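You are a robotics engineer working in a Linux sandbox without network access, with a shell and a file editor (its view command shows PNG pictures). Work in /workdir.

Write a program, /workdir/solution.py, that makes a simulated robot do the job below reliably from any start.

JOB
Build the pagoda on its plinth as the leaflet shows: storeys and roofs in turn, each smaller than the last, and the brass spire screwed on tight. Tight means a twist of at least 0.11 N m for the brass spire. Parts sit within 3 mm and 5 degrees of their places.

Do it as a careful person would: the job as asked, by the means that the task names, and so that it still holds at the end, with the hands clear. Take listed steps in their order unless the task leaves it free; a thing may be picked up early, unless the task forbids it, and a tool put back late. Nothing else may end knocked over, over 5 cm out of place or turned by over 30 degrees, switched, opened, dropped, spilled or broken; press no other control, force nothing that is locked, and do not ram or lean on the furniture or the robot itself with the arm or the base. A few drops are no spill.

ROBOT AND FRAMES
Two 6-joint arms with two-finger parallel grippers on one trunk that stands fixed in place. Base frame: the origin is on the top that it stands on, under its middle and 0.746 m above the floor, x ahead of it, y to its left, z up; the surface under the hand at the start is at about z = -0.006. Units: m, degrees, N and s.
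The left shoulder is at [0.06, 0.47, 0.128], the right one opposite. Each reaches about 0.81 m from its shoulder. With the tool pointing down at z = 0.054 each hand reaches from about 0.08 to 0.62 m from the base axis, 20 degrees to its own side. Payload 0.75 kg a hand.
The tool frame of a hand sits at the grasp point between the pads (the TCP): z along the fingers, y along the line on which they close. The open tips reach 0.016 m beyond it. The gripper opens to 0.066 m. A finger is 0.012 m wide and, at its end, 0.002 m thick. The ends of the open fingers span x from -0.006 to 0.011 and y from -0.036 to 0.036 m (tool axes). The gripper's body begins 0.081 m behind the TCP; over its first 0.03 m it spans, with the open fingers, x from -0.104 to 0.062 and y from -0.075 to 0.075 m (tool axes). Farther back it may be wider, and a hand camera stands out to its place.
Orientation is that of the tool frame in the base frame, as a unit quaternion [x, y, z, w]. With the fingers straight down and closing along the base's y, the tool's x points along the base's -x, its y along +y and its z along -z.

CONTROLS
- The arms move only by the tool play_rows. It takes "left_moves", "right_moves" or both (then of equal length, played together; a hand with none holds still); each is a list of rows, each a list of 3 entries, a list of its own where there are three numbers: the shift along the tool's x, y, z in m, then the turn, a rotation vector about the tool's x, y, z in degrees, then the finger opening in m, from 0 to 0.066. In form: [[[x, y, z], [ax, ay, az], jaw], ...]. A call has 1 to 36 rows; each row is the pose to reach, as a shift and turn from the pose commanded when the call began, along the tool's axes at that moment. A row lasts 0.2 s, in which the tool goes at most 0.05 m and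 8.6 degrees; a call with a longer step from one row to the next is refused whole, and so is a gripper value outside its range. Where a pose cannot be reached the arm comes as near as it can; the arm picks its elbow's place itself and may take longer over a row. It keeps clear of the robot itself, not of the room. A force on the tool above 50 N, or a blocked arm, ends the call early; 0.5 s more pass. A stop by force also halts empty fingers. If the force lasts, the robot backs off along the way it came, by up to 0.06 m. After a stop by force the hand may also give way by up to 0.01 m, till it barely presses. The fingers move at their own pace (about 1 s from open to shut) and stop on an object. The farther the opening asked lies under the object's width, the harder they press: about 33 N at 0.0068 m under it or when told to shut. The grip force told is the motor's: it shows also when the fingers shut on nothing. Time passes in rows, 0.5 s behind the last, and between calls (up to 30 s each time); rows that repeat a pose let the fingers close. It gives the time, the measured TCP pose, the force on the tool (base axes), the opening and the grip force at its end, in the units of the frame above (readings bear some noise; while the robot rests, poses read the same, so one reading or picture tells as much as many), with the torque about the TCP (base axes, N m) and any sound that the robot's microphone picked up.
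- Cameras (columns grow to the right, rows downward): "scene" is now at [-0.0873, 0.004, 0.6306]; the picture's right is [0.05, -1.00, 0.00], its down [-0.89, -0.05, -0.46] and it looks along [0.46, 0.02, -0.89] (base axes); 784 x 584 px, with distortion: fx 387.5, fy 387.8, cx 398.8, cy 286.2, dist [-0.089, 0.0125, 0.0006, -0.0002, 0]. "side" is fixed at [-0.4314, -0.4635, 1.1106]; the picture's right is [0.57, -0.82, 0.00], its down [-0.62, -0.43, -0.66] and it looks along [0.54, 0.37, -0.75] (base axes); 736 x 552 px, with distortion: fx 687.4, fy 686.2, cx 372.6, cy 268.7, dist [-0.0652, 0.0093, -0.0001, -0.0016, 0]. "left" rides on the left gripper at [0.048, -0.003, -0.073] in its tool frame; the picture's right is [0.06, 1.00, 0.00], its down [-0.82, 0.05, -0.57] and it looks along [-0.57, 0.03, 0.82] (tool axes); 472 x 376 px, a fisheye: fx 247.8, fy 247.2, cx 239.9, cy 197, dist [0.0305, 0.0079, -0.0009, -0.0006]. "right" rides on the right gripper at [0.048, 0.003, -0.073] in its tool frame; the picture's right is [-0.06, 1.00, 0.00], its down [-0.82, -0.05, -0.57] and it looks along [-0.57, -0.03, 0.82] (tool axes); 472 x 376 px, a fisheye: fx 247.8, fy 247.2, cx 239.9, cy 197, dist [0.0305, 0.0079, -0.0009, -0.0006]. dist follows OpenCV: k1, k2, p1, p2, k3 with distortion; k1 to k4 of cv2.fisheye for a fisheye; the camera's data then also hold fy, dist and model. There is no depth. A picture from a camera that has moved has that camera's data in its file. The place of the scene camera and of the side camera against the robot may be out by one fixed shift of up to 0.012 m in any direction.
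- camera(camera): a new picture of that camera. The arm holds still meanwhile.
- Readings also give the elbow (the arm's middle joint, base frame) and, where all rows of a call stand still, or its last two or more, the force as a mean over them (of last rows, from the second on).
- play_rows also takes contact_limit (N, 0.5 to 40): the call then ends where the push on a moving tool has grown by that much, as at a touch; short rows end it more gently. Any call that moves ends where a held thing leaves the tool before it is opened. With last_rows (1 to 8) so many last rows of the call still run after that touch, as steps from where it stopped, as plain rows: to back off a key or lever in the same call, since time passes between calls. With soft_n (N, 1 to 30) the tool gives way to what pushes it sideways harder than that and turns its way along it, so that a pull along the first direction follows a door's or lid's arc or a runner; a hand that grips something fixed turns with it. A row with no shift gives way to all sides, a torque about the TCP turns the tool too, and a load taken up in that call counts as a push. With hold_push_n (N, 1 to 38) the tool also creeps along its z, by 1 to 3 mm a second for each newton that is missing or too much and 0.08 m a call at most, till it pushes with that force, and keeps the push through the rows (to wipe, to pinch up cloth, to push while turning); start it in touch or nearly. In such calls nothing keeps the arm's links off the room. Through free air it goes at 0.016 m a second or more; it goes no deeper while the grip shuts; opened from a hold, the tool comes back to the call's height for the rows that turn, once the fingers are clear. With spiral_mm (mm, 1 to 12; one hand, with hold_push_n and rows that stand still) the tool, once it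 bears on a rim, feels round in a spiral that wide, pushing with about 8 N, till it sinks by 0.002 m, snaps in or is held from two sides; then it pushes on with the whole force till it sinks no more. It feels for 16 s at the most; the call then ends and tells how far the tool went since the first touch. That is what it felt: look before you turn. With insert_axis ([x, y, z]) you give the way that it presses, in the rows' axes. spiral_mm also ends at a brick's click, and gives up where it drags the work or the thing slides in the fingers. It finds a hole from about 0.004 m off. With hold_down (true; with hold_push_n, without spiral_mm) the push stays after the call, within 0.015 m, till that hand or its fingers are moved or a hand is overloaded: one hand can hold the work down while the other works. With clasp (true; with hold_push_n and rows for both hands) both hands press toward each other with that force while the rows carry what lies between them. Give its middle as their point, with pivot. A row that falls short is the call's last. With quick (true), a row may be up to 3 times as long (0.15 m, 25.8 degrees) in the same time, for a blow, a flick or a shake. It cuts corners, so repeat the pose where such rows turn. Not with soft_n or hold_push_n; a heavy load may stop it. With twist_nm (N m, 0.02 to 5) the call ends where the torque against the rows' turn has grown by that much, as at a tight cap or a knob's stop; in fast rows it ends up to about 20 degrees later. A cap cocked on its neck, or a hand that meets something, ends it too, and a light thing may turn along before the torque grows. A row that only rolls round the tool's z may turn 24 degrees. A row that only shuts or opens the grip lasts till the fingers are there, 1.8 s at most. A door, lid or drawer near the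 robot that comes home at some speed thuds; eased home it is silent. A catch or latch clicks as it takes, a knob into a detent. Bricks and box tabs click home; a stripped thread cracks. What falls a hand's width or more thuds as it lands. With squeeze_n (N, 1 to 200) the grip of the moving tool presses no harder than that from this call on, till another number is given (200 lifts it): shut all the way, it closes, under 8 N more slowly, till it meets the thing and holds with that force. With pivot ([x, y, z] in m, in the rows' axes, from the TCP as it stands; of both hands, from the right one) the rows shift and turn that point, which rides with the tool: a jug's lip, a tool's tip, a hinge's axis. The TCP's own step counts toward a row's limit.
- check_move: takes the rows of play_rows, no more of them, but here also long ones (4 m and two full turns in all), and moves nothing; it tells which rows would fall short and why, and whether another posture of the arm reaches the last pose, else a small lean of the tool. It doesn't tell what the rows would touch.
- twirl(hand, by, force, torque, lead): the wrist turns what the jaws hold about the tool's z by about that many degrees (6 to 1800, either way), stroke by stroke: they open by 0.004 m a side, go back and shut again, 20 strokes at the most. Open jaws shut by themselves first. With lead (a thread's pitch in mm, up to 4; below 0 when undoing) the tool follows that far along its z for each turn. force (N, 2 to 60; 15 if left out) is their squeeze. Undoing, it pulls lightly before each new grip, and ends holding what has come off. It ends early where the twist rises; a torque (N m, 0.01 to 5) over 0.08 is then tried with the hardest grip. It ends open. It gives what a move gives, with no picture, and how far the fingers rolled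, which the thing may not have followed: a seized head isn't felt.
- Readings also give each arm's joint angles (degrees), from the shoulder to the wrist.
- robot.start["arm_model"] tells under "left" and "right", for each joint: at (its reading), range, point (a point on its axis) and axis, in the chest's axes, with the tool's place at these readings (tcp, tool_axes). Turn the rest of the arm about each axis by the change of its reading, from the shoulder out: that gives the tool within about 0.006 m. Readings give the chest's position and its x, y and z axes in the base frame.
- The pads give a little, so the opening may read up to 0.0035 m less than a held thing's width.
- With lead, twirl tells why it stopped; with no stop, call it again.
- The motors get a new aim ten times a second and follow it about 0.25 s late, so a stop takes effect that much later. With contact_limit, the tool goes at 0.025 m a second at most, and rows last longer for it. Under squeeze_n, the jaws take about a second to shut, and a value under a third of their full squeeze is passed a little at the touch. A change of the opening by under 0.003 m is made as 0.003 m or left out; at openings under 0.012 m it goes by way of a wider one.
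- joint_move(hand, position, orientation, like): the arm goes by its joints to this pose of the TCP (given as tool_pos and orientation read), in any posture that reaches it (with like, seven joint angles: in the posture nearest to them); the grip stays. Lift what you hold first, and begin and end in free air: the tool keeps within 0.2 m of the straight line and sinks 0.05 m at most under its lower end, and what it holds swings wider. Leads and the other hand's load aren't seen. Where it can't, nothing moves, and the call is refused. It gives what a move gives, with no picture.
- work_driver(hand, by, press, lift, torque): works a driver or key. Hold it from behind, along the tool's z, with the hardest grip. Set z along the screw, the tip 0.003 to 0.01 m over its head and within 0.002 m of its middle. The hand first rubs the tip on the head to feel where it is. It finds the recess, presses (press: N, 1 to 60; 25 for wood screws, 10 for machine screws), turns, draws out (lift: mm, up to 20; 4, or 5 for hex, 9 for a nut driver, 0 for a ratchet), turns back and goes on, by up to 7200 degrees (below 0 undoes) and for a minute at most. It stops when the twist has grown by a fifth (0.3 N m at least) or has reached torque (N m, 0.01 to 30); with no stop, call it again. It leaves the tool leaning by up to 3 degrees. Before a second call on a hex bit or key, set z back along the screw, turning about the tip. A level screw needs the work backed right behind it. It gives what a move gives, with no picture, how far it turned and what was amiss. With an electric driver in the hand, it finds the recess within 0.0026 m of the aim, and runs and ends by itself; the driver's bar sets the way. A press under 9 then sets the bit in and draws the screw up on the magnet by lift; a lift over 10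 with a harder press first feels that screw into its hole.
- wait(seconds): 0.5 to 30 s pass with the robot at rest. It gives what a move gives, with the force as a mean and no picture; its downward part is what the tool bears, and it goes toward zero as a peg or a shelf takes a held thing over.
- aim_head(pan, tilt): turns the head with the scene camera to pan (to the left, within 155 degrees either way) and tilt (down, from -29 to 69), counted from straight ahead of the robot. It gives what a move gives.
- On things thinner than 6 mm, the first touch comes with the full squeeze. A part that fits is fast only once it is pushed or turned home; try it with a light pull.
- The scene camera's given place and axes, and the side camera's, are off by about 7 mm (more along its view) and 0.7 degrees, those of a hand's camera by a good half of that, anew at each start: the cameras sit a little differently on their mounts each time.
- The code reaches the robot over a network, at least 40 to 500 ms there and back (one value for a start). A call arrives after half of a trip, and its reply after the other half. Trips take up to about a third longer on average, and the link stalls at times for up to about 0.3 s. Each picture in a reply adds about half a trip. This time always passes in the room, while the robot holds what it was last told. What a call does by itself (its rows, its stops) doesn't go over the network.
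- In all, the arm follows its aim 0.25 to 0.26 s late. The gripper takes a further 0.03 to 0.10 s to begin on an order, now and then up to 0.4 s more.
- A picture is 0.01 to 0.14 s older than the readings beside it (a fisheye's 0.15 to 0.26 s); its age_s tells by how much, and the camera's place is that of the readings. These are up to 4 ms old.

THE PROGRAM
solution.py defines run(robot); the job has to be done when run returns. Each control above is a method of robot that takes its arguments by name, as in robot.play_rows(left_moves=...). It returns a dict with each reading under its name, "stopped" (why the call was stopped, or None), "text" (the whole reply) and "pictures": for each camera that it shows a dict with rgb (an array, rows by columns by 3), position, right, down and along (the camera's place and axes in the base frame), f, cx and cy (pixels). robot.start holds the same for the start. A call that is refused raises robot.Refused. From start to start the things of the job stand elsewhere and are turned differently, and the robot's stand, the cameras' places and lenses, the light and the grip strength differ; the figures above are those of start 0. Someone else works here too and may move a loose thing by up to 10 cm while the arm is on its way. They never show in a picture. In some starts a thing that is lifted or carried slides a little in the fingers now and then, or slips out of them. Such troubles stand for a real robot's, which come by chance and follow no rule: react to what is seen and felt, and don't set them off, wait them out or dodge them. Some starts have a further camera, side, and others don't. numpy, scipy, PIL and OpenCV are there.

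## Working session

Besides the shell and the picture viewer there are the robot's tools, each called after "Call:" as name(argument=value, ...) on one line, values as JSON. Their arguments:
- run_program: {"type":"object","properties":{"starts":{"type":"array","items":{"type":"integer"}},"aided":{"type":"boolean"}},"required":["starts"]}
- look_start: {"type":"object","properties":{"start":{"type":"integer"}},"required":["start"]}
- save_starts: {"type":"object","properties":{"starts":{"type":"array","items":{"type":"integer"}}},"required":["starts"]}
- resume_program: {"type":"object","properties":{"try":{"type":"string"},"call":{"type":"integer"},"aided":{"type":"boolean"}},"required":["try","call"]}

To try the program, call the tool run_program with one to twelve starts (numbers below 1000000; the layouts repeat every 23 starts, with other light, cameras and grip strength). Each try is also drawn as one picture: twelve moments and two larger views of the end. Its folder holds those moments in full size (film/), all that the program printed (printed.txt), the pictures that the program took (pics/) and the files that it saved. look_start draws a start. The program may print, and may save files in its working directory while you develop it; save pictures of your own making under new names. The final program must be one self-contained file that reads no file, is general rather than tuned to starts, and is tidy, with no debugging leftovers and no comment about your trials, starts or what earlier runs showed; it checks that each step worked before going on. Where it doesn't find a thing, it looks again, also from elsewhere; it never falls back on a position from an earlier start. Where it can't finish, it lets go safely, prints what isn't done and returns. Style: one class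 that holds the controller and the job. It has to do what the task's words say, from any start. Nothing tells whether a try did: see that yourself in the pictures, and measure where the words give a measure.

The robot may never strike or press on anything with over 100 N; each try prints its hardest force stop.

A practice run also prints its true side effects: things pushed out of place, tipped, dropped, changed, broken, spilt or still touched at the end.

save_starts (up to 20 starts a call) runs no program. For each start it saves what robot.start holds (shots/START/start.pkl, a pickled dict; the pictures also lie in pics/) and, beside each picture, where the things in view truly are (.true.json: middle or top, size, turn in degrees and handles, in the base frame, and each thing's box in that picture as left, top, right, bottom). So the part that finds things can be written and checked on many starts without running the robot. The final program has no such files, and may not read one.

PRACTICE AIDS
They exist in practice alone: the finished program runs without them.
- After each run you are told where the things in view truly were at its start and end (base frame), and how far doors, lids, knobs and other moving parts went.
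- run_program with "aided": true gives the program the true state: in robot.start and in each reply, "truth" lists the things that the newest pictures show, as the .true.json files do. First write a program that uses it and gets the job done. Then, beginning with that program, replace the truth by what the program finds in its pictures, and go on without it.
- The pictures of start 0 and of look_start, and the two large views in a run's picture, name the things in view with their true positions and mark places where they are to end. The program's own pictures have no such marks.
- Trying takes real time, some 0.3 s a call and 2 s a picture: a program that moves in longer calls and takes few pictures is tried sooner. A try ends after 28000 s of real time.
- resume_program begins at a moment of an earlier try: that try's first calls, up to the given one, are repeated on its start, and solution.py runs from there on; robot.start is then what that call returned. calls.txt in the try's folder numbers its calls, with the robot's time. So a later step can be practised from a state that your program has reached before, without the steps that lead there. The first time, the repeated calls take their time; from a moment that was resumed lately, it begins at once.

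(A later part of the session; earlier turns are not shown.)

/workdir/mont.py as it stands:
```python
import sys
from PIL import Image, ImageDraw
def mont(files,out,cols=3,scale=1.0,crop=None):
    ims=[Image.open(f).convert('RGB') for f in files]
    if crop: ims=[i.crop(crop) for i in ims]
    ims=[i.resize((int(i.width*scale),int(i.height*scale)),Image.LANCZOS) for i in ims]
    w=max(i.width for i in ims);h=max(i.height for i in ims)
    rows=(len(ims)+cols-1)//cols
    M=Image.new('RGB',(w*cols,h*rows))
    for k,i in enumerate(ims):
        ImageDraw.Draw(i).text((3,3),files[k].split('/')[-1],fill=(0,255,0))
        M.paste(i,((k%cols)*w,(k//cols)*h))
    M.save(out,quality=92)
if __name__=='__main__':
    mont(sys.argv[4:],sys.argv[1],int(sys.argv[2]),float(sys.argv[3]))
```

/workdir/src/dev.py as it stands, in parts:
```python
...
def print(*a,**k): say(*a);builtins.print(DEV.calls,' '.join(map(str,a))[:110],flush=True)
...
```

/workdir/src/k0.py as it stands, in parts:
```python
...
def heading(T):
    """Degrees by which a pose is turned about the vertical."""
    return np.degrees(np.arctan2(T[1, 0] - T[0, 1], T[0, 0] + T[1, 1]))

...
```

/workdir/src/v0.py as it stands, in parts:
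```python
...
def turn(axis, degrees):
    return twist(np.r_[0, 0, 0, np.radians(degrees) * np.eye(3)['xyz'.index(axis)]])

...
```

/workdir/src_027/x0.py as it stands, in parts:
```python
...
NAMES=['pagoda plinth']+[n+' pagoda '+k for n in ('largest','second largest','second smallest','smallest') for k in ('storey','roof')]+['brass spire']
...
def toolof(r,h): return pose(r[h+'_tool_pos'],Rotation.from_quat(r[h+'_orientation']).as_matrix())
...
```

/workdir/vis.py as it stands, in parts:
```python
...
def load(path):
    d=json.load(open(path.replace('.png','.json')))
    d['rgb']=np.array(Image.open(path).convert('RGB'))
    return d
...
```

Call:
run_program(starts=[1,10,11,12,13,14,16,17,18,19,20,21], aided=true)

```text
start 1: the program ran to its end; ended at 1007 s after 576 calls; force stops 0; side effects: none; picture: runs/028_start1/film.png
truly, at the start (base frame, m): pagoda plinth middle [0.228, -0.285, 0.02], turned -70.0 degrees; largest pagoda storey middle [0.445, -0.05, 0.02], turned -166.0 degrees; largest pagoda roof middle [0.207, 0.282, 0.019], turned 10.0 degrees; second largest pagoda storey middle [0.243, 0.123, 0.02], turned -128.0 degrees; second largest pagoda roof middle [0.37, -0.253, 0.019], turned -72.0 degrees; second smallest pagoda storey middle [0.426, -0.355, 0.02], turned -97.0 degrees; second smallest pagoda roof middle [0.293, -0.01, 0.019], turned -155.0 degrees; smallest pagoda storey middle [0.252, -0.164, 0.02], turned 149.0 degrees; smallest pagoda roof middle [0.628, -0.426, 0.018], turned 7.0 degrees; brass spire middle [0.191, -0.067, 0.008], turned -89.0 degrees; pen pot middle [0.545, 0.598, 0.049], turned -75.0 degrees
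truly, at the end (base frame, m): pagoda plinth middle [0.235, -0.28, 0.02], turned -70.0 degrees; largest pagoda storey middle [0.235, -0.28, 0.051], turned -161.0 degrees; largest pagoda roof middle [0.235, -0.28, 0.08], turned 19.0 degrees; second largest pagoda storey middle [0.235, -0.28, 0.109], turned -160.0 degrees; second largest pagoda roof middle [0.235, -0.28, 0.138], turned -71.0 degrees; second smallest pagoda storey middle [0.235, -0.28, 0.167], turned -71.0 degrees; second smallest pagoda roof middle [0.236, -0.279, 0.196], turned -161.0 degrees; smallest pagoda storey middle [0.236, -0.279, 0.225], turned -160.0 degrees; smallest pagoda roof middle [0.235, -0.279, 0.253], turned 21.0 degrees; brass spire middle [0.235, -0.279, 0.29], turned -176.0 degrees; pen pot middle [0.545, 0.598, 0.049], turned -75.0 degrees
576 The pagoda is built.

start 10: the program ran to its end; ended at 1038 s after 542 calls; force stops 0; side effects: none; picture: runs/028_start10/film.png
truly, at the start (base frame, m): pagoda plinth middle [0.22, -0.012, 0.014], turned 2.0 degrees; largest pagoda storey middle [0.32, -0.474, 0.014], turned -112.0 degrees; largest pagoda roof middle [0.455, 0.303, 0.013], turned 121.0 degrees; second largest pagoda storey middle [0.427, 0.05, 0.014], turned -28.0 degrees; second largest pagoda roof middle [0.493, -0.114, 0.013], turned 119.0 degrees; second smallest pagoda storey middle [0.497, -0.402, 0.014], turned -90.0 degrees; second smallest pagoda roof middle [0.138, 0.266, 0.013], turned -120.0 degrees; smallest pagoda storey middle [0.247, -0.188, 0.014], turned 103.0 degrees; smallest pagoda roof middle [0.341, -0.309, 0.012], turned 4.0 degrees; brass spire middle [0.192, -0.288, 0.002], turned 162.0 degrees; pagoda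 leaflet middle [0.692, 0.037, 0.126], turned -81.0 degrees
truly, at the end (base frame, m): pagoda plinth middle [0.22, -0.012, 0.014], turned 2.0 degrees; largest pagoda storey middle [0.22, -0.012, 0.045], turned 4.0 degrees; largest pagoda roof middle [0.22, -0.012, 0.074], turned 91.0 degrees; second largest pagoda storey middle [0.219, -0.012, 0.103], turned -89.0 degrees; second largest pagoda roof middle [0.219, -0.012, 0.131], turned -178.0 degrees; second smallest pagoda storey middle [0.219, -0.012, 0.16], turned 2.0 degrees; second smallest pagoda roof middle [0.219, -0.012, 0.189], turned -178.0 degrees; smallest pagoda storey middle [0.219, -0.012, 0.218], turned -178.0 degrees; smallest pagoda roof middle [0.219, -0.013, 0.247], turned 2.0 degrees; brass spire middle [0.219, -0.013, 0.284], turned -36.0 degrees
542 The pagoda is built.

start 11: the program ran to its end; ended at 1013 s after 572 calls; force stops 0; side effects: none; picture: runs/028_start11/film.png
truly, at the start (base frame, m): pagoda plinth middle [0.169, 0.128, 0.015], turned -60.0 degrees; largest pagoda storey middle [0.123, -0.148, 0.015], turned -171.0 degrees; largest pagoda roof middle [0.278, 0.355, 0.014], turned 143.0 degrees; second largest pagoda storey middle [-0.037, 0.206, 0.015], turned 36.0 degrees; second largest pagoda roof middle [0.352, 0.05, 0.014], turned -75.0 degrees; second smallest pagoda storey middle [0.263, -0.166, 0.015], turned 88.0 degrees; second smallest pagoda roof middle [0.368, 0.208, 0.014], turned -167.0 degrees; smallest pagoda storey middle [0.022, 0.327, 0.015], turned -100.0 degrees; smallest pagoda roof middle [0.327, -0.39, 0.013], turned 123.0 degrees; brass spire middle [0.513, -0.303, 0.003], turned -115.0 degrees; pagoda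 leaflet middle [0.583, 0.126, 0.127], turned -80.0 degrees
truly, at the end (base frame, m): pagoda plinth middle [0.169, 0.129, 0.015], turned -60.0 degrees; largest pagoda storey middle [0.169, 0.129, 0.046], turned -150.0 degrees; largest pagoda roof middle [0.169, 0.13, 0.075], turned 119.0 degrees; second largest pagoda storey middle [0.169, 0.13, 0.104], turned 119.0 degrees; second largest pagoda roof middle [0.169, 0.13, 0.133], turned -60.0 degrees; second smallest pagoda roof middle [0.169, 0.13, 0.191], turned -148.0 degrees; smallest pagoda storey middle [0.169, 0.129, 0.22], turned -149.0 degrees; smallest pagoda roof middle [0.169, 0.129, 0.248], turned 121.0 degrees; brass spire middle [0.169, 0.129, 0.285], turned -96.0 degrees; pen pot middle [0.493, 0.775, 0.044], turned -77.0 degrees
572 The pagoda is built.

start 12: the program ran to its end; ended at 1215 s after 576 calls; force stops 0; side effects: none; picture: runs/028_start12/film.png
truly, at the start (base frame, m): pagoda plinth middle [0.205, -0.015, 0.014], turned -65.0 degrees; largest pagoda storey middle [0.066, -0.284, 0.013], turned -125.0 degrees; largest pagoda roof middle [0.432, 0.299, 0.012], turned -70.0 degrees; second largest pagoda storey middle [0.231, 0.195, 0.013], turned 64.0 degrees; second largest pagoda roof middle [0.246, -0.484, 0.012], turned -77.0 degrees; second smallest pagoda storey middle [0.37, -0.278, 0.013], turned 164.0 degrees; second smallest pagoda roof middle [0.35, 0.131, 0.012], turned 154.0 degrees; smallest pagoda storey middle [0.177, 0.276, 0.013], turned 164.0 degrees; smallest pagoda roof middle [0.118, -0.161, 0.012], turned -25.0 degrees; brass spire middle [0.34, -0.188, 0.001], turned 125.0 degrees; pagoda leaflet middle [0.665, -0.01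, 0.126], turned -99.0 degrees
truly, at the end (base frame, m): pagoda plinth middle [0.205, -0.015, 0.014], turned -69.0 degrees; largest pagoda storey middle [0.205, -0.015, 0.044], turned -69.0 degrees; largest pagoda roof middle [0.204, -0.016, 0.073], turned -69.0 degrees; second largest pagoda storey middle [0.205, -0.016, 0.102], turned 21.0 degrees; second largest pagoda roof middle [0.205, -0.016, 0.131], turned 20.0 degrees; second smallest pagoda storey middle [0.205, -0.016, 0.16], turned -158.0 degrees; second smallest pagoda roof middle [0.205, -0.016, 0.189], turned 112.0 degrees; smallest pagoda storey middle [0.205, -0.017, 0.218], turned 112.0 degrees; smallest pagoda roof middle [0.205, -0.017, 0.246], turned 112.0 degrees; brass spire middle [0.205, -0.017, 0.284], turned -161.0 degrees; notebook middle [0.529, -0.689, 0.0], turned -107.0 degrees
576 The pagoda is built.

start 13: the program ran to its end; ended at 962 s after 559 calls; force stops 0; side effects: none; picture: runs/028_start13/film.png
truly, at the start (base frame, m): pagoda plinth middle [0.202, 0.022, 0.015], turned 22.0 degrees; largest pagoda storey middle [0.38, -0.189, 0.015], turned -156.0 degrees; largest pagoda roof middle [0.436, 0.045, 0.014], turned 91.0 degrees; second largest pagoda storey middle [0.372, 0.289, 0.015], turned -69.0 degrees; second largest pagoda roof middle [0.255, -0.302, 0.014], turned -175.0 degrees; second smallest pagoda storey middle [0.117, -0.213, 0.015], turned -173.0 degrees; second smallest pagoda roof middle [0.419, 0.472, 0.014], turned 76.0 degrees; smallest pagoda storey middle [0.342, 0.142, 0.015], turned 25.0 degrees; smallest pagoda roof middle [0.006, -0.165, 0.013], turned 78.0 degrees; brass spire middle [0.106, -0.304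, 0.003], turned 17.0 degrees; pagoda leaflet middle [0.638, -0.007, 0.128], turned -98.0 degrees
truly, at the end (base frame, m): pagoda plinth middle [0.203, 0.022, 0.015], turned 17.0 degrees; largest pagoda storey middle [0.203, 0.023, 0.046], turned -72.0 degrees; largest pagoda roof middle [0.204, 0.023, 0.075], turned 107.0 degrees; second largest pagoda storey middle [0.203, 0.023, 0.104], turned -162.0 degrees; second largest pagoda roof middle [0.203, 0.022, 0.133], turned -71.0 degrees; second smallest pagoda storey middle [0.203, 0.022, 0.162], turned -161.0 degrees; second smallest pagoda roof middle [0.203, 0.022, 0.191], turned 18.0 degrees; smallest pagoda storey middle [0.203, 0.022, 0.22], turned 19.0 degrees; smallest pagoda roof middle [0.203, 0.022, 0.248], turned 19.0 degrees; brass spire middle [0.203, 0.022, 0.286], turned -145.0 degrees; notebook middle [0.474, -0.623, 0.001], turned -111.0 degrees
86 Trouble: the tower is not as expected
170 Trouble: the right arm stopped short: stopped in row 5 (right hand): the held thing left the tool; the command
559 The pagoda is built.

start 14: the program ran to its end; ended at 987 s after 567 calls; force stops 0; side effects: none; picture: runs/028_start14/film.png
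truly, at the start (base frame, m): pagoda plinth middle [0.252, -0.008, 0.02], turned 94.0 degrees; largest pagoda storey middle [0.148, -0.252, 0.02], turned -54.0 degrees; largest pagoda roof middle [0.41, 0.347, 0.019], turned 83.0 degrees; second largest pagoda storey middle [0.173, 0.346, 0.02], turned 84.0 degrees; second largest pagoda roof middle [0.485, -0.06, 0.019], turned -154.0 degrees; second smallest pagoda storey middle [0.272, -0.22, 0.02], turned 117.0 degrees; second smallest pagoda roof middle [0.481, 0.181, 0.019], turned 173.0 degrees; smallest pagoda storey middle [0.329, 0.22, 0.02], turned -25.0 degrees; smallest pagoda roof middle [0.493, -0.416, 0.018], turned 103.0 degrees; brass spire middle [0.357, -0.264, 0.008], turned 119.0 degrees; pagoda leaflet middle [0.722, 0.074, 0.132], turned -85.0 degrees
truly, at the end (base frame, m): pagoda plinth middle [0.251, -0.004, 0.02], turned 88.0 degrees; largest pagoda storey middle [0.252, -0.004, 0.051], turned 0.0 degrees; largest pagoda roof middle [0.252, -0.004, 0.08], turned -3.0 degrees; second largest pagoda storey middle [0.252, -0.004, 0.109], turned 89.0 degrees; second largest pagoda roof middle [0.252, -0.005, 0.137], turned -91.0 degrees; second smallest pagoda storey middle [0.252, -0.004, 0.166], turned 179.0 degrees; second smallest pagoda roof middle [0.252, -0.004, 0.195], turned 90.0 degrees; smallest pagoda storey middle [0.253, -0.004, 0.224], turned -1.0 degrees; smallest pagoda roof middle [0.253, -0.003, 0.253], turned 179.0 degrees; brass spire middle [0.253, -0.003, 0.29], turned -112.0 degrees
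567 The pagoda is built.

start 16: the program ran to its end; ended at 1083 s after 602 calls; force stops 0; side effects: none; picture: runs/028_start16/film.png
truly, at the start (base frame, m): pagoda plinth middle [0.192, -0.07, 0.014], turned 96.0 degrees; largest pagoda storey middle [0.166, -0.216, 0.013], turned 131.0 degrees; largest pagoda roof middle [0.296, 0.311, 0.012], turned -178.0 degrees; second largest pagoda storey middle [0.04, 0.123, 0.013], turned -28.0 degrees; second largest pagoda roof middle [0.395, -0.106, 0.012], turned 76.0 degrees; second smallest pagoda storey middle [0.414, -0.44, 0.013], turned -94.0 degrees; second smallest pagoda roof middle [0.364, 0.063, 0.012], turned 109.0 degrees; smallest pagoda storey middle [0.263, -0.181, 0.013], turned 45.0 degrees; smallest pagoda roof middle [0.389, -0.333, 0.012], turned 41.0 degrees; brass spire middle [0.526, -0.101, 0.001], turned 59.0 degrees; pagoda leaflet middle [0.689, -0.099, 0.126], turned -77.0 degrees
truly, at the end (base frame, m): pagoda plinth middle [0.19, -0.068, 0.014], turned 95.0 degrees; largest pagoda storey middle [0.19, -0.068, 0.044], turned -175.0 degrees; largest pagoda roof middle [0.19, -0.069, 0.073], turned 95.0 degrees; second largest pagoda storey middle [0.19, -0.068, 0.102], turned 6.0 degrees; second largest pagoda roof middle [0.19, -0.068, 0.131], turned 95.0 degrees; second smallest pagoda storey middle [0.19, -0.068, 0.16], turned 5.0 degrees; second smallest pagoda roof middle [0.19, -0.067, 0.189], turned -175.0 degrees; smallest pagoda storey middle [0.19, -0.067, 0.218], turned 5.0 degrees; smallest pagoda roof middle [0.19, -0.067, 0.247], turned 95.0 degrees; brass spire middle [0.19, -0.067, 0.284], turned -123.0 degrees; pen pot middle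 [0.596, 0.605, 0.042], turned -78.0 degrees
212 Trouble: the left arm stopped short: stopped in row 4 (left hand): the held thing left the tool; the commanded
408 Trouble: the right arm stopped short: stopped in row 5 (right hand): the held thing left the tool; the command
413 Trouble: the spire rests another way
602 The pagoda is built.

start 17: the program ran to its end; ended at 1140 s after 582 calls; force stops 0; side effects: none; picture: runs/028_start17/film.png
truly, at the start (base frame, m): pagoda plinth middle [0.341, -0.059, 0.018], turned -6.0 degrees; largest pagoda storey middle [0.027, -0.184, 0.017], turned 7.0 degrees; largest pagoda roof middle [0.327, 0.463, 0.016], turned 6.0 degrees; second largest pagoda storey middle [0.212, 0.24, 0.017], turned 25.0 degrees; second largest pagoda roof middle [0.25, -0.239, 0.016], turned -98.0 degrees; second smallest pagoda storey middle [0.069, -0.303, 0.017], turned 148.0 degrees; second smallest pagoda roof middle [0.305, 0.105, 0.016], turned -75.0 degrees; smallest pagoda storey middle [0.162, 0.014, 0.017], turned -124.0 degrees; smallest pagoda roof middle [0.219, -0.385, 0.016], turned 165.0 degrees; brass spire middle [0.13, -0.091, 0.005], turned 90.0 degrees; pagoda leaflet middle [0.583, -0.033, 0.13], turned -76.0 degrees
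truly, at the end (base frame, m): pagoda plinth middle [0.343, -0.054, 0.018], turned -29.0 degrees; largest pagoda storey middle [0.343, -0.054, 0.048], turned -32.0 degrees; largest pagoda roof middle [0.343, -0.054, 0.077], turned -35.0 degrees; second largest pagoda storey middle [0.343, -0.054, 0.106], turned -128.0 degrees; second largest pagoda roof middle [0.343, -0.054, 0.135], turned -131.0 degrees; second smallest pagoda storey middle [0.343, -0.054, 0.164], turned 136.0 degrees; second smallest pagoda roof middle [0.343, -0.054, 0.193], turned -47.0 degrees; smallest pagoda storey middle [0.343, -0.054, 0.222], turned -139.0 degrees; smallest pagoda roof middle [0.343, -0.054, 0.251], turned 38.0 degrees; brass spire middle [0.343, -0.054, 0.288], turned 158.0 degrees; notebook middle [0.606, -0.583, 0.004], turned -97.0 degrees
567 Trouble: the roof 1 is not as expected
568 Trouble: the roof 1 is not as expected
569 Trouble: the roof 1 is not as expected
570 Trouble: the roof 1 is not as expected
571 Trouble: the roof 1 is not as expected
572 Trouble: the roof 1 is not as expected
573 Trouble: the roof 1 is not as expected
574 Trouble: the roof 1 is not as expected
575 Trouble: the roof 1 is not as expected
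576 Trouble: the roof 1 is not as expected
577 Trouble: the roof 1 is not as expected
578 Trouble: the roof 1 is not as expected
579 Trouble: the roof 1 is not as expected
580 Trouble: the roof 1 is not as expected
581 Trouble: the roof 1 is not as expected
582 Trouble: the roof 1 is not as expected
582 Not done: the tower may be twisted

start 18: the program ran to its end; ended at 1032 s after 535 calls; force stops 0; side effects: none; picture: runs/028_start18/film.png
truly, at the start (base frame, m): pagoda plinth middle [0.246, 0.021, 0.012], turned 45.0 degrees; largest pagoda storey middle [0.243, -0.39, 0.012], turned 63.0 degrees; largest pagoda roof middle [0.428, 0.367, 0.011], turned 60.0 degrees; second largest pagoda storey middle [0.211, 0.29, 0.012], turned -169.0 degrees; second largest pagoda roof middle [0.456, -0.25, 0.011], turned 171.0 degrees; second smallest pagoda storey middle [0.094, -0.154, 0.012], turned 171.0 degrees; second smallest pagoda roof middle [0.44, 0.202, 0.011], turned -30.0 degrees; smallest pagoda storey middle [0.41, 0.089, 0.012], turned 144.0 degrees; smallest pagoda roof middle [0.337, -0.242, 0.01], turned -96.0 degrees; brass spire middle [0.274, -0.316, 0.0], turned 167.0 degrees; pagoda leaflet middle [0.654, 0.049, 0.125], turned -100.0 degrees
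truly, at the end (base frame, m): pagoda plinth middle [0.246, 0.021, 0.012], turned 45.0 degrees; largest pagoda storey middle [0.246, 0.021, 0.043], turned 45.0 degrees; largest pagoda roof middle [0.245, 0.021, 0.072], turned 45.0 degrees; second largest pagoda storey middle [0.245, 0.021, 0.101], turned -134.0 degrees; second largest pagoda roof middle [0.245, 0.021, 0.13], turned -134.0 degrees; second smallest pagoda storey middle [0.245, 0.021, 0.159], turned 134.0 degrees; second smallest pagoda roof middle [0.245, 0.021, 0.188], turned -47.0 degrees; smallest pagoda storey middle [0.245, 0.02, 0.217], turned 134.0 degrees; smallest pagoda roof middle [0.245, 0.02, 0.245], turned -135.0 degrees; brass spire middle [0.245, 0.02, 0.283], turned -89.0 degrees
535 The pagoda is built.

start 19: the program ran to its end; ended at 960 s after 526 calls; force stops 0; side effects: none; picture: runs/028_start19/film.png
truly, at the start (base frame, m): pagoda plinth middle [0.252, 0.069, 0.02], turned -107.0 degrees; largest pagoda storey middle [0.096, -0.142, 0.02], turned 45.0 degrees; largest pagoda roof middle [0.34, 0.413, 0.019], turned 1.0 degrees; second largest pagoda storey middle [0.084, 0.167, 0.02], turned -167.0 degrees; second largest pagoda roof middle [0.387, -0.128, 0.019], turned -153.0 degrees; second smallest pagoda storey middle [0.587, -0.198, 0.02], turned -118.0 degrees; second smallest pagoda roof middle [0.406, 0.26, 0.019], turned 71.0 degrees; smallest pagoda storey middle [0.383, 0.054, 0.02], turned 153.0 degrees; smallest pagoda roof middle [0.277, -0.281, 0.018], turned 116.0 degrees; brass spire middle [0.38, -0.278, 0.008], turned 135.0 degrees; pagoda leaflet middle [0.644, 0.143, 0.132], turned -83.0 degrees
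truly, at the end (base frame, m): pagoda plinth middle [0.253, 0.068, 0.02], turned -113.0 degrees; largest pagoda storey middle [0.253, 0.068, 0.051], turned 67.0 degrees; largest pagoda roof middle [0.252, 0.069, 0.08], turned -113.0 degrees; second largest pagoda storey middle [0.252, 0.068, 0.109], turned 156.0 degrees; second largest pagoda roof middle [0.253, 0.068, 0.138], turned -114.0 degrees; second smallest pagoda storey middle [0.253, 0.068, 0.167], turned -114.0 degrees; second smallest pagoda roof middle [0.253, 0.068, 0.196], turned -24.0 degrees; smallest pagoda storey middle [0.253, 0.067, 0.225], turned -23.0 degrees; smallest pagoda roof middle [0.253, 0.067, 0.253], turned 68.0 degrees; brass spire middle [0.253, 0.067, 0.29], turned -126.0 degrees
526 The pagoda is built.

start 20: the program ran to its end; ended at 341 s after 221 calls; force stops 0; side effects: none; picture: runs/028_start20/film.png
truly, at the start (base frame, m): pagoda plinth middle [0.187, 0.004, 0.02], turned -112.0 degrees; largest pagoda storey middle [0.298, -0.24, 0.02], turned -168.0 degrees; largest pagoda roof middle [0.383, 0.404, 0.019], turned 158.0 degrees; second largest pagoda storey middle [0.35, 0.049, 0.02], turned -82.0 degrees; second largest pagoda roof middle [0.147, -0.179, 0.019], turned -71.0 degrees; second smallest pagoda storey middle [0.269, -0.369, 0.02], turned -161.0 degrees; second smallest pagoda roof middle [0.224, 0.209, 0.019], turned 61.0 degrees; smallest pagoda storey middle [0.19, 0.353, 0.02], turned -148.0 degrees; smallest pagoda roof middle [0.379, -0.053, 0.018], turned -87.0 degrees; brass spire middle [0.343, -0.153, 0.008], turned -98.0 degrees; pagoda leaflet middle [0.6, 0.035, 0.132], turned -83.0 degrees
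truly, at the end (base frame, m): pagoda plinth middle [0.187, 0.004, 0.02], turned -112.0 degrees; largest pagoda storey middle [0.186, 0.004, 0.051], turned -112.0 degrees; largest pagoda roof middle [0.186, 0.005, 0.08], turned 68.0 degrees; second largest pagoda storey middle [0.186, 0.005, 0.109], turned 158.0 degrees; second largest pagoda roof middle [0.186, 0.006, 0.138], turned -112.0 degrees; second smallest pagoda storey middle [0.186, 0.006, 0.167], turned -112.0 degrees; second smallest pagoda roof middle [0.222, 0.209, 0.019], turned 61.0 degrees; smallest pagoda storey middle [0.19, 0.353, 0.02], turned -148.0 degrees; smallest pagoda roof middle [0.379, -0.053, 0.018], turned -87.0 degrees; brass spire middle [0.343, -0.153, 0.008], turned -98.0 degrees; pen pot middle [0.522, 0.7, 0.049], turned -79.0 degrees
201 Trouble: the left arm stopped short: stopped in row 5 (left hand): the held thing left the tool; the commanded
206 Trouble: the roof 3 rests another way
208 Trouble: no hand can take the roof 3
209 Trouble: no hand can take the roof 3
210 Trouble: no hand can take the roof 3
211 Trouble: no hand can take the roof 3
212 Trouble: no hand can take the roof 3
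213 Trouble: no hand can take the roof 3
214 Trouble: no hand can take the roof 3
215 Trouble: no hand can take the roof 3
216 Trouble: no hand can take the roof 3
217 Trouble: no hand can take the roof 3
218 Trouble: no hand can take the roof 3
219 Trouble: no hand can take the roof 3
220 Trouble: no hand can take the roof 3
221 Trouble: no hand can take the roof 3
221 Not done: the roof 3 is not set, the storey 4 is not set, the roof 4 is not set, the spire is not set, the spi

start 21: the program ran to its end; ended at 1446 s after 715 calls; force stops 0; side effects: none; picture: runs/028_start21/film.png
truly, at the start (base frame, m): pagoda plinth middle [0.424, -0.065, 0.013], turned -172.0 degrees; largest pagoda storey middle [0.172, -0.307, 0.012], turned -50.0 degrees; largest pagoda roof middle [0.422, 0.371, 0.011], turned 168.0 degrees; second largest pagoda storey middle [0.174, 0.244, 0.012], turned -113.0 degrees; second largest pagoda roof middle [0.397, 0.158, 0.011], turned -101.0 degrees; second smallest pagoda storey middle [0.271, 0.015, 0.012], turned -153.0 degrees; second smallest pagoda roof middle [0.252, 0.437, 0.011], turned 36.0 degrees; smallest pagoda storey middle [0.268, 0.084, 0.012], turned -88.0 degrees; smallest pagoda roof middle [0.393, -0.246, 0.011], turned -70.0 degrees; brass spire middle [0.608, -0.154, 0.0], turned 117.0 degrees; pagoda leaflet middle [0.7, 0.126, 0.125], turned -90.0 degrees
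truly, at the end (base frame, m): pagoda plinth middle [0.423, -0.056, 0.013], turned -173.0 degrees; largest pagoda storey middle [0.423, -0.056, 0.043], turned -82.0 degrees; largest pagoda roof middle [0.423, -0.057, 0.072], turned -173.0 degrees; second largest pagoda storey middle [0.422, -0.057, 0.101], turned -173.0 degrees; second largest pagoda roof middle [0.422, -0.057, 0.13], turned -83.0 degrees; second smallest pagoda storey middle [0.422, -0.056, 0.159], turned -83.0 degrees; second smallest pagoda roof middle [0.422, -0.056, 0.188], turned 8.0 degrees; smallest pagoda storey middle [0.422, -0.057, 0.217], turned -172.0 degrees; smallest pagoda roof middle [0.421, -0.057, 0.245], turned -173.0 degrees; brass spire middle [0.421, -0.057, 0.283], turned -75.0 degrees
345 Trouble: the spire needs another grip
349 Trouble: the spire is not where it was
353 Trouble: the spire needs another grip
383 Trouble: the spire is not where it was
715 The pagoda is built.
```

```bash
cd /workdir; grep -n "" runs/028_start17/log.txt | tail -62 | head -50 | cut -c1-170; echo; tail -26 runs/028_start20/log.txt | head -14 | cut -c1-200
```

```text
96:332 put right [ 0.13 -0.12 -0.  ]
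97:341  lower None [-2.1, -4.1, 17.1]
98:346 survey [0, 9] [342. -55.  -3.] [0.341, -0.056, 0.018] -6.0
99:346 stance ('right', 0.035) (np.float64(55.76615209930063), 20, 70)
100:346 pick right 9 24 20 0.99 [ 86.   7. 128. -26.  33.  65.] at [ 0.13 -0.12 -0.  ] [0. 0. 1.] t 632.8
101:348  locate right 9 moved 3.6 0.82 trim [-0.  -0.6  0.1  1.3 -1.  -2.4]
102:351  locate right 9 moved 1.5 0.80 trim 
103:358  tower right 0.63 [ 0.7  3.9  0.7 -0.5 -0.1 -0.3] [-0.2 -0.5  0.1  1.3 -1.  -2.4]
104:359  spire 0.80 0.62 [-3.2 -1.  26.1] [ 1.4 -0.7] true [ 0. -3. 26.] yaw -156.0 tilt 0 roof 84.0 0 plinth -6.0 [-4.6, -4.5, -3.7] [0.04, -0.04, -0.03]
105:362  spire 0.82 0.60 [-0.7 -0.7 13.7] [ 0.  -0.1] true [ 0. -1. 14.] yaw -156.0 tilt 1 roof 84.0 0 plinth -6.0 [4.2, 5.0, 2.6] [-0.06, 0.06, 0.06]
106:365  spire 0.79 0.60 [ 0.2  0.7 12.6] [-0.1 -0.1] true [-1.  0. 12.] yaw -156.0 tilt 1 roof 84.0 0 plinth -6.0 [3.4, 5.5, 2.6] [-0.1, 0.03, 0.04]
107:367  spire 0.80 0.61 [ 0.6  0.1 14. ] [-0.3  0.2] true [-1.  0. 14.] yaw -156.0 tilt 2 roof 84.0 0 plinth -6.0 [3.9, 5.2, 2.2] [-0.07, 0.04, 0.02]
108:373  lower None [1.7, 1.8, 5.7]
109:374  spire 0.79 0.59 [-0.3 -0.3  6.5] [ 0.2 -0.5] true [-1.  0.  7.] yaw -155.0 tilt 1 roof 85.0 1 plinth -6.0 [1.7, 1.8, 5.7] [-0.08, 0.02, -0.02]
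110:374 caught True
111:375 stance ('right', 0.012) (np.float64(55.76615209930063), 20, 70)
112:376  top 0.67 0.76 h 6.3 [338.6 -54.2 259.8] 84.4 true [0. 0. 6.] yaw -155.0 tilt 0 roof 85.0 0 plinth -6.0 t 681.5
113:378  top 0.62 0.52 h 6.2 [339.1 -54.1 260.7] 84.5 true [0. 0. 6.] yaw -155.0 tilt 0 roof 85.0 0 plinth -6.0 t 684.6
114:387  top 0.61 0.58 h 5.8 [339.8 -54.1 260.1] 81.8 true [0. 0. 5.] yaw 64.0 tilt 0 roof 82.0 0 plinth -6.0 t 704.0
115:398  top 0.61 0.58 h 5.4 [339.5 -53.4 260.5] 80.5 true [0. 0. 5.] yaw -76.0 tilt 0 roof 80.0 0 plinth -6.0 t 727.6
116:408  top 0.64 0.57 h 5.2 [339.8 -52.5 260.4] 78.7 true [0. 0. 5.] yaw 144.0 tilt 0 roof 79.0 0 plinth -6.0 t 750.0
117:417  top 0.62 0.52 h 4.5 [339.9 -53.4 260.5] 77.1 true [0. 0. 4.] yaw 5.0 tilt 0 roof 77.0 0 plinth -6.0 t 769.8
118:427  top 0.61 0.55 h 4.2 [340.4 -52.9 260.6] 75.7 true [0. 0. 4.] yaw -134.0 tilt 0 roof 76.0 0 plinth -6.0 t 791.2
119:436  top 0.63 0.53 h 4.0 [340.1 -53.1 260.5] 74.7 true [0. 0. 4.] yaw 87.0 tilt 0 roof 75.0 0 plinth -6.0 t 810.8
120:445  top 0.62 0.56 h 3.5 [340.3 -53.9 260.6] 73.2 true [0. 0. 3.] yaw -52.0 tilt 0 roof 73.0 0 plinth -6.0 t 831.4
121:454  top 0.61 0.58 h 3.0 [340.3 -53.7 260.5] 72.8 true [0. 0. 3.] yaw 169.0 tilt 0 roof 73.0 0 plinth -6.0 t 850.9
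122:464  top 0.65 0.59 h 2.7 [340.7 -53.3 260.7] 71.8 true [0. 0. 2.] yaw 30.0 tilt 0 roof 72.0 0 plinth -6.0 t 873.5
123:474  top 0.61 0.55 h 2.3 [340.7 -53.3 260.6] 71.4 true [0. 0. 2.] yaw -109.0 tilt 0 roof 71.0 0 plinth -6.0 t 894.7
124:484  top 0.63 0.57 h 1.9 [340.9 -53.7 260.7] 69.8 true [0. 0. 2.] yaw 111.0 tilt 0 roof 70.0 0 plinth -6.0 t 916.9
125:494  top 0.63 0.57 h 1.7 [340.9 -53.7 260.8] 69.0 true [0. 0. 1.] yaw -28.0 tilt 0 roof 69.0 0 plinth -6.0 t 938.5
126:504  top 0.61 0.58 h 1.0 [341.  -54.2 260.6] 68.0 true [0. 0. 1.] yaw -168.0 tilt 0 roof 68.0 0 plinth -6.0 t 960.3
127:517   swivel -0.2 22 [-0.2  1.5 -2.3] M 0.11 [-2.6, -5.5, 16.3] 0.0211
128:522  top 0.61 0.60 h 0.7 [341.7 -53.9 260.6] 67.2 true [0. 0. 0.] yaw 54.0 tilt 0 roof 67.0 0 plinth -6.0 t 998.0
129:541  top 0.62 0.56 h 0.8 [342.1 -54.  260.8] 66.1 true [0. 0. 0.] yaw -84.0 tilt 0 roof 66.0 0 plinth -6.0 t 1037.1
130:553   swivel 27.8 22 [-0.4  1.6 -3.1] M 0.12 [-2.5, -5.4, 16.4] 0.0211
131:554   swivel 13.8 22 [-0.2  2.3 -3.8] M 0.21 [1.2, 1.8, 19.7] 0.0208
132:555   swivel 10.8 22 [-1.1  1.8 -3.8] M 0.22 [-1.2, -3.9, 15.6] 0.0211
133:556   swivel 7.8 22 [-1.5  1.8 -3.8] M 0.26 [-2.6, -4.2, 16.2] 0.0211
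134:557   swivel 4.8 22 [-1.4  1.3 -3.8] M 0.22 [-1.9, -3.6, 16.9] 0.0211
135:558   swivel 1.8 22 [-1.   1.  -3.9] M 0.23 [-2.6, -3.8, 15.8] 0.0211
136:559   swivel -1.2 22 [-0.5  1.2 -3.8] M 0.27 [-2.1, -4.4, 16.3] 0.0211
137:560   swivel -4.2 22 [-0.6  0.6 -3.8] M 0.28 [-1.6, -3.7, 16.1] 0.0211
138:561   swivel -7.2 22 [-0.3  0.8 -3.6] M 0.28 [-0.7, -5.0, 15.6] 0.0211
139:565  top 0.65 0.55 h -0.1 [342.9 -52.5 260.9] 37.1 true [0. 0. 0.] yaw 158.0 tilt 0 roof 38.0 0 plinth -29.0 t 1084.9
140:567 Trouble: the roof 1 is not as expected
141:568 Trouble: the roof 1 is not as expected
142:569 Trouble: the roof 1 is not as expected
143:570 Trouble: the roof 1 is not as expected
144:571 Trouble: the roof 1 is not as expected
145:572 Trouble: the roof 1 is not as expected

210 survey [0, 6, 7, 8, 9] [187.   4.  -2.] [0.187, 0.004, 0.02] -112.0
210 Trouble: no hand can take the roof 3
211 survey [0, 6, 7, 8, 9] [187.   4.  -2.] [0.187, 0.004, 0.02] -112.0
211 Trouble: no hand can take the roof 3
212 survey [0, 6, 7, 8, 9] [187.   4.  -2.] [0.187, 0.004, 0.02] -112.0
212 Trouble: no hand can take the roof 3
213 survey [0, 6, 7, 8, 9] [187.   4.  -2.] [0.187, 0.004, 0.02] -112.0
213 Trouble: no hand can take the roof 3
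214 survey [0, 6, 7, 8, 9] [187.   4.  -2.] [0.187, 0.004, 0.02] -112.0
214 Trouble: no hand can take the roof 3
215 survey [0, 6, 7, 8, 9] [187.   4.  -2.] [0.187, 0.004, 0.02] -112.0
215 Trouble: no hand can take the roof 3
216 survey [0, 6, 7, 8, 9] [187.   4.  -2.] [0.187, 0.004, 0.02] -112.0
216 Trouble: no hand can take the roof 3
```

```bash
cd /workdir && ls runs/028_start20/v20* runs/028_start17/v56* runs/028_start13/v08*; python3 mont.py pics/m.png 2 0.7 runs/028_start20/v206l.jpg runs/028_start13/v086r.jpg; grep -B8 -A3 Trouble runs/028_start13/log.txt | cut -c1-180
```

```text
runs/028_start13/v083r.jpg
runs/028_start13/v086r.jpg
runs/028_start13/v089s.jpg
runs/028_start17/v565r.jpg
runs/028_start17/v567s.jpg
runs/028_start17/v568s.jpg
runs/028_start17/v569s.jpg
runs/028_start20/v204s.jpg
runs/028_start20/v206l.jpg
runs/028_start20/v208s.jpg
runs/028_start20/v209s.jpg
54  locate left 2 moved 1.1 0.69 trim [ 1.1 -0.4 -0.3 -3.1  0.6  0.7]
57  locate left 2 moved 0.8 0.71 trim 
65  tower right 0.67 [ 0.4  2.1 -1.   0.1  0.1  0.9] [-0.9 -0.5  0.   2.2  0.7  0.1]
67  offset 0.62 0.68 [ 0.6  0.9 45.4  1.2 -0.5 -1.4] true [ 0.  0. 44. -1.] tilt 1 [1.5, -5.0, -1.3]
71  offset 0.72 0.56 [-0.3  0.2  9.  -0.  -0.3  0.1] true [ 0.9 -0.4  8.   1. ] tilt 1 [0.0, -0.6, 1.1]
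75  offset 0.70 0.62 [-0.9 -0.6 14.5 -0.6 -0.1  0.3] true [ 0.9 -0.4 13.   1. ] tilt 1 [0.0, -1.0, 0.1]
82  lower None [-1.3, 1.9, 12.0]
83  offset 0.73 0.30 [ 0.1  1.1 -0.1  0.4 -0.3 -0.1] true [0. 0. 0. 0.] tilt 0 [-1.3, 1.9, 12.0]
86 Trouble: the tower is not as expected
89 survey [0, 2, 3, 4, 5, 6, 7, 8, 9] [202.  23.  -3.] [0.202, 0.025, 0.015] 22.0
89 pick right 2 90 20 0.93 [ 68.  24.  84.  16.  59. -51.] at [0.2  0.02 0.06] [-0. -0.  1.] t 133.8
91  locate right 2 moved 3.4 0.76 trim [-1.  -0.7 -0.1  2.   1.   0.3]
--
153  lower None [1.7, -0.6, 11.7]
154  offset 0.77 0.55 [ 0.5 -0.7 -0.2 -0.8  0.6 -0.5] true [-0. -0.  0. -0.] tilt 0 [1.7, -0.6, 11.7]
157  placed true [-0.9  0.4  0.  -0. ] tilt 0
161 survey [0, 4, 5, 6, 7, 8, 9] [200.  23.  -3.] [0.201, 0.024, 0.015] 23.0
161 pick right 4 0 10 0.99 [ 45.  -9. 142. -10.  40.  48.] at [ 0.25 -0.3  -0.  ] [0. 0. 1.] t 247.0
163  locate right 4 moved 2.0 0.80 trim [-0.8 -0.6  0.   2.3  0.7  0.2]
165  locate right 4 moved 0.6 0.72 trim 
169    ! play_rows stopped in row 5 (right hand): the held thing left the tool; the comma None
170 Trouble: the right arm stopped short: stopped in row 5 (right hand): the held thing left the tool; the commanded pose is now the measured one
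173 survey [0, 4, 5, 6, 7, 8, 9] [200.  23.  -3.] [0.201, 0.024, 0.015] 23.0
173 pick right 4 0 10 0.99 [ 46. -10. 142. -10.  41.  50.] at [ 0.25 -0.3  -0.  ] [0. 0. 1.] t 265.7
175  locate right 4 moved 2.2 0.78 0.79 trim [-0.8 -0.6  0.   2.3  0.7  0.2]
```

View /workdir/pics/m.png

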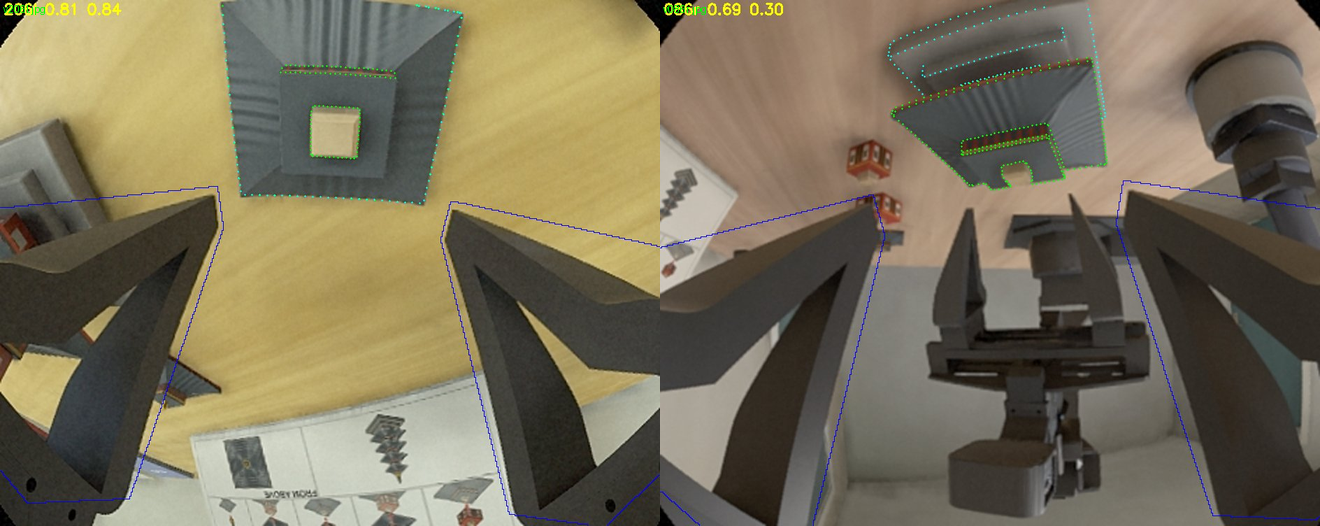

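```bash
cd /workdir && grep -B4 -A3 "rests another" runs/028_start20/log.txt | cut -c1-180; echo; grep -B12 -A22 "408 Trouble" runs/028_start16/log.txt | cut -c1-170; echo;  awk '$1>=340 && $1<=440' runs/028_start21/log.txt | cut -c1-170
```

```text
200    ! play_rows stopped in row 5 (left hand): the held thing left the tool; the comman None
201 Trouble: the left arm stopped short: stopped in row 5 (left hand): the held thing left the tool; the commanded pose is now the measured one
204 survey [0, 6, 7, 8, 9] [187.   4.  -2.] [0.187, 0.004, 0.02] -112.0
204 pick left 6 270 10 1.00 [-61.  -1. 132.   8.  41. -38.] at [ 0.22  0.21 -0.  ] [0. 0. 1.] t 313.6
206 Trouble: the roof 3 rests another way
208 survey [0, 6, 7, 8, 9] [187.   4.  -2.] [0.187, 0.004, 0.02] -112.0
208 Trouble: no hand can take the roof 3
209 survey [0, 6, 7, 8, 9] [187.   4.  -2.] [0.187, 0.004, 0.02] -112.0

372 stance ('right', 0.035) (np.float64(71.910713962729), 0, 150)
372 pick right 9 0 68 0.91 [ 46.  49.  62. -33.  81. -66.] at [ 0.51 -0.19  0.01] [-0.98  0.   -0.21] t 604.6
374  locate right 9 moved 2.1 0.57 trim [-0.9 -0.3 -0.   2.9 -0.1 -0.9]
377  locate right 9 moved 0.5 0.65 trim 
382 put right [ 0.45 -0.25 -0.  ]
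391  lower None [-1.9, -1.7, 11.7]
395 survey [0, 9] [191. -69.  -6.] [0.191, -0.068, 0.014] 96.0
395 stance ('right', 0.035) (np.float64(71.90419410311169), 0, 150)
395 pick right 9 24 0 0.98 [29. 29. 90. -0. 61.  5.] at [ 0.46 -0.24 -0.  ] [0. 0. 1.] t 647.7
397  locate right 9 moved 11.2 0.83 trim [-0.9 -0.3 -0.   2.9 -0.1 -0.9]
403  locate right 9 moved 1.2 0.80 trim 
407    ! play_rows stopped in row 5 (right hand): the held thing left the tool; the comma None
408 Trouble: the right arm stopped short: stopped in row 5 (right hand): the held thing left the tool; the commanded pose is now the measured one
411 survey [0, 9] [191. -69.  -6.] [0.191, -0.068, 0.014] 96.0
411 stance ('right', 0.035) (np.float64(71.89733399643544), 0, 150)
411 pick right 9 0 68 0.93 [18. 42. 75. 23. 89. 38.] at [ 0.43 -0.25  0.01] [-0.98 -0.   -0.21] t 675.2
413 Trouble: the spire rests another way
415 survey [0, 9] [191. -69.  -6.] [0.191, -0.068, 0.014] 96.0
415 stance ('right', 0.035) (np.float64(71.89642318777909), 0, 150)
415 pick right 9 24 0 0.98 [30. 25. 97. -0. 57.  5.] at [ 0.44 -0.26 -0.01] [0. 0. 1.] t 682.4
417  locate right 9 moved 1.8 0.84 trim [-0.9 -0.3 -0.   2.9 -0.1 -0.9]
419  locate right 9 moved 0.5 0.79 trim 
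426  tower right 0.42 [ 1.1  2.   2.5 -0.5  0.1  0.6] [-0.9 -0.4  0.1  2.9 -0.2 -0.9]
427  spire 0.86 0.55 [-0.4 -1.3 24.4] [0.  0.8] true [ 0. -2. 25.] yaw -121.0 tilt 1 roof 97.0 0 plinth 96.0 [2.0, 6.9, 2.0] [-0.07, 0.02, -0.01]
432  spire 0.86 0.57 [ 0.2 -0.4 12.8] [-0.2  0.1] true [ 0. -1. 13.] yaw -121.0 tilt 0 roof 97.0 0 plinth 96.0 [1.8, 5.7, 1.3] [-0.03, 0.05, -0.02]
438  lower None [0.0, 5.6, 5.0]
439  spire 0.86 0.62 [0.2 0.  6.2] [-0.4 -0.4] true [ 0. -1.  6.] yaw -121.0 tilt 1 roof 97.0 1 plinth 96.0 [0.0, 5.6, 5.0] [-0.13, 0.03, -0.05]
439 caught True
440 stance ('right', 0.012) (np.float64(71.89642318777909), 0, 150)
441  top 0.60 0.80 h 6.2 [192.6 -66.5 255.4] 6.6 true [0. 0. 6.] yaw -121.0 tilt 0 roof 97.0 0 plinth 96.0 t 720.8
443  top 0.54 0.66 h 4.2 [193.2 -65.3 256.8] 5.8 true [0. 0. 6.] yaw -121.0 tilt 0 roof 97.0 0 plinth 96.0 t 724.3
453  top 0.61 0.70 h 4.5 [193.1 -65.8 255.7] -2.2 true [0. 0. 5.] yaw -59.0 tilt 0 roof 88.0 0 plinth 96.0 t 749.6
462  top 0.65 0.73 h 3.8 [192.9 -66.3 255.7] -4.8 true [0. 0. 4.] yaw 2.0 tilt 0 roof 85.0 0 plinth 96.0 t 772.9
471  top 0.61 0.71 h 3.1 [193.  -66.9 255.5] -6.1 true [0. 0. 4.] yaw 62.0 tilt 0 roof 84.0 0 plinth 96.0 t 796.8
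480  top 0.58 0.72 h 2.2 [193.1 -66.9 256. ] -6.8 true [0. 0. 3.] yaw 124.0 tilt 0 roof 83.0 0 plinth 96.0 t 821.0

340  placed true [ 0.2  1.   0.  -0. ] tilt 0
343 survey [0, 9] [420. -59.  -5.] [0.421, -0.059, 0.013] -171.0
343 stance ('right', 0.035) (np.float64(48.75029276080919), 30, 50)
343 pick right 9 348 102 0.60 [ 29.  56.  40.  -1.  73. -89.] at [ 0.61 -0.18  0.01] [-0.98 -0.   -0.21] t 648.9
345  locate right 9 moved 15.1 0.53 trim [-0.2 -0.4 -0.2  0.4  0.8  2.6]
345 Trouble: the spire needs another grip
347 survey [0, 9] [420. -59.  -5.] [0.421, -0.059, 0.013] -171.0
347 stance ('right', 0.035) (np.float64(48.74623681969635), 30, 50)
347 pick right 9 156 -102 0.40 [28. 48. 60.  1. 49. 86.] at [ 0.62 -0.17  0.  ] [-0.98  0.   -0.21] t 658.9
349 Trouble: the spire is not where it was
351 survey [0, 9] [420. -59.  -5.] [0.421, -0.059, 0.013] -171.0
351 stance ('right', 0.035) (np.float64(48.762714151024056), 30, 50)
351 pick right 9 12 114 0.95 [28. 52. 48.  2. 63. 39.] at [ 0.6  -0.17  0.01] [-0.98  0.   -0.21] t 668.5
353  locate right 9 moved 22.0 0.24 0.46 trim [-0.2 -0.4 -0.2  0.4  0.8  2.6]
353 Trouble: the spire needs another grip
355 survey [0, 9] [420. -59.  -5.] [0.421, -0.059, 0.013] -171.0
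355 stance ('right', 0.035) (np.float64(48.732847113130475), 30, 50)
355 pick right 9 336 114 0.43 [  24.   49.   58.   18.   53. -109.] at [ 0.62 -0.18  0.01] [-0.98  0.   -0.21] t 677.8
357  locate right 9 moved 1.5 0.74 trim [-0.2 -0.4 -0.2  0.4  0.8  2.6]
361  locate right 9 moved 1.7 0.76 trim 
366 put right [ 0.55 -0.22  0.01]
377  lower None [4.3, 1.5, 10.2]
381 survey [0, 9] [421. -59.  -5.] [0.421, -0.059, 0.013] -171.0
381 stance ('right', 0.035) (np.float64(48.71247827446339), 30, 50)
381 pick right 9 0 68 0.90 [13. 41. 75. 39. 61. 85.] at [ 0.56 -0.22  0.01] [-0.98  0.   -0.21] t 732.6
383 Trouble: the spire is not where it was
391 fallen 9 False 0.51
391 fallen 9 False 
391 fallen 9 False 
391 fallen 9 False 
394 survey [0, 9] [420. -59.  -5.] [0.421, -0.059, 0.013] -171.0
394 stance ('right', 0.035) (np.float64(48.74005099447496), 30, 50)
394 pick right 9 12 78 0.88 [19. 35. 84. 28. 45. 89.] at [ 0.56 -0.21  0.  ] [-0.98  0.   -0.21] t 759.1
396  locate right 9 moved 4.2 0.55 trim [-0.2 -0.4 -0.2  0.4  0.8  2.6]
399  locate right 9 moved 2.2 0.56 trim 
404 put right [ 0.63 -0.22 -0.  ]
417  lower None [-0.3, -0.6, 6.9]
422 survey [0, 9] [420. -59.  -5.] [0.421, -0.059, 0.013] -171.0
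422 stance ('right', 0.035) (np.float64(48.72761902387481), 30, 50)
422 pick right 9 336 30 0.98 [24. 42. 71. -0. 37.  0.] at [ 0.63 -0.22 -0.  ] [0. 0. 1.] t 813.6
424  locate right 9 moved 16.1 0.76 trim [-0.2 -0.4 -0.2  0.4  0.8  2.6]
428  locate right 9 moved 1.5 0.66 trim 
435  tower right 0.61 [-2.3 -3.3 -1.8  0.4 -0.4  0.3] [-0.2 -0.2 -0.3  0.3  0.9  2.6]
436  spire 0.67 0.62 [ 1.7  1.1 32.4] [2.  1.9] true [ 0.  1. 32.] yaw -83.0 tilt 0 roof -170.0 0 plinth -171.0 [-3.9, -4.4, -4.7] [0.0, -0.07, 0.01]
440  spire 0.69 0.61 [-0.4 -1.5 13.7] [-0.2  0.3] true [-1. -2. 13.] yaw -83.0 tilt 3 roof -170.0 0 plinth -171.0 [3.8, 4.1, 1.0] [-0.09, 0.03, -0.03]
```

View /workdir/runs/028_start17/v567s.jpg

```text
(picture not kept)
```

```bash
cd /workdir && cat > t26.py <<'E'
from lib import *
for run in sys.argv[1:]:
    L=pickle.load(open(f'{run}/log.pkl','rb'))
    idx=[i for i,e in enumerate(L) if e[1]=='look' and len(e[3]['stack'])==10 and not e[3]['tight']]
    if len(idx)<3: continue
    h=L[idx[-1]][2];out=[]
    y=lambda i,k:L[i][4][NAMES[k]]['yaw'] if L[i][4] else 0
    for e in L[idx[-2]:idx[-1]]:
        if e[1]=='play_rows' and e[2][h+'_moves'][0][2]==0:
            r=e[3];T=toolof(r,h);out.append('%.0f:%.2f'%(heading(T@turn('y',180)),-np.array(r[h+'_moment'])@T[:3,2]))
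    print(run[-8:],'p',L[idx[-1]][3]['clasp'].pitch,'plinth',y(idx[-1],0)-y(idx[-2],0),'roof',y(idx[-1],8)-y(idx[-2],8),'|',' '.join(out[1:][-13:]))
E
python3 t26.py runs/027* runs/028*
```

```text
7_start2 p 0 plinth 0.0 roof 5.0 | -155:0.09 -169:0.09 177:0.04 163:0.06 149:0.05 135:0.06 122:0.20 119:0.22 116:0.32 116:0.33
_start22 p 30 plinth -5.0 roof -13.0 | 103:0.17 100:0.10 86:0.16 83:0.04 68:0.09 54:0.05 40:0.01 26:0.06 14:0.16 13:0.08 -0:0.38 -0:0.20
7_start3 p 0 plinth 0.0 roof 4.0 | -145:0.06 -159:0.04 -173:0.06 173:0.10 159:0.07 145:0.10 131:0.18 128:0.18 125:0.20 122:0.20 119:0.27 116:0.33 116:0.23Traceback (most recent call last):
  File "/workdir/t26.py", line 11, in <module>
    print(run[-8:],'p',L[idx[-1]][3]['clasp'].pitch,'plinth',y(idx[-1],0)-y(idx[-2],0),'roof',y(idx[-1],8)-y(idx[-2],8),'|',' '.join(out[1:][-13:]))
                       ^^^^^^^^^^^^^^^^^^^^^^^^^^^^
AttributeError: 'NoneType' object has no attribute 'pitch'
```

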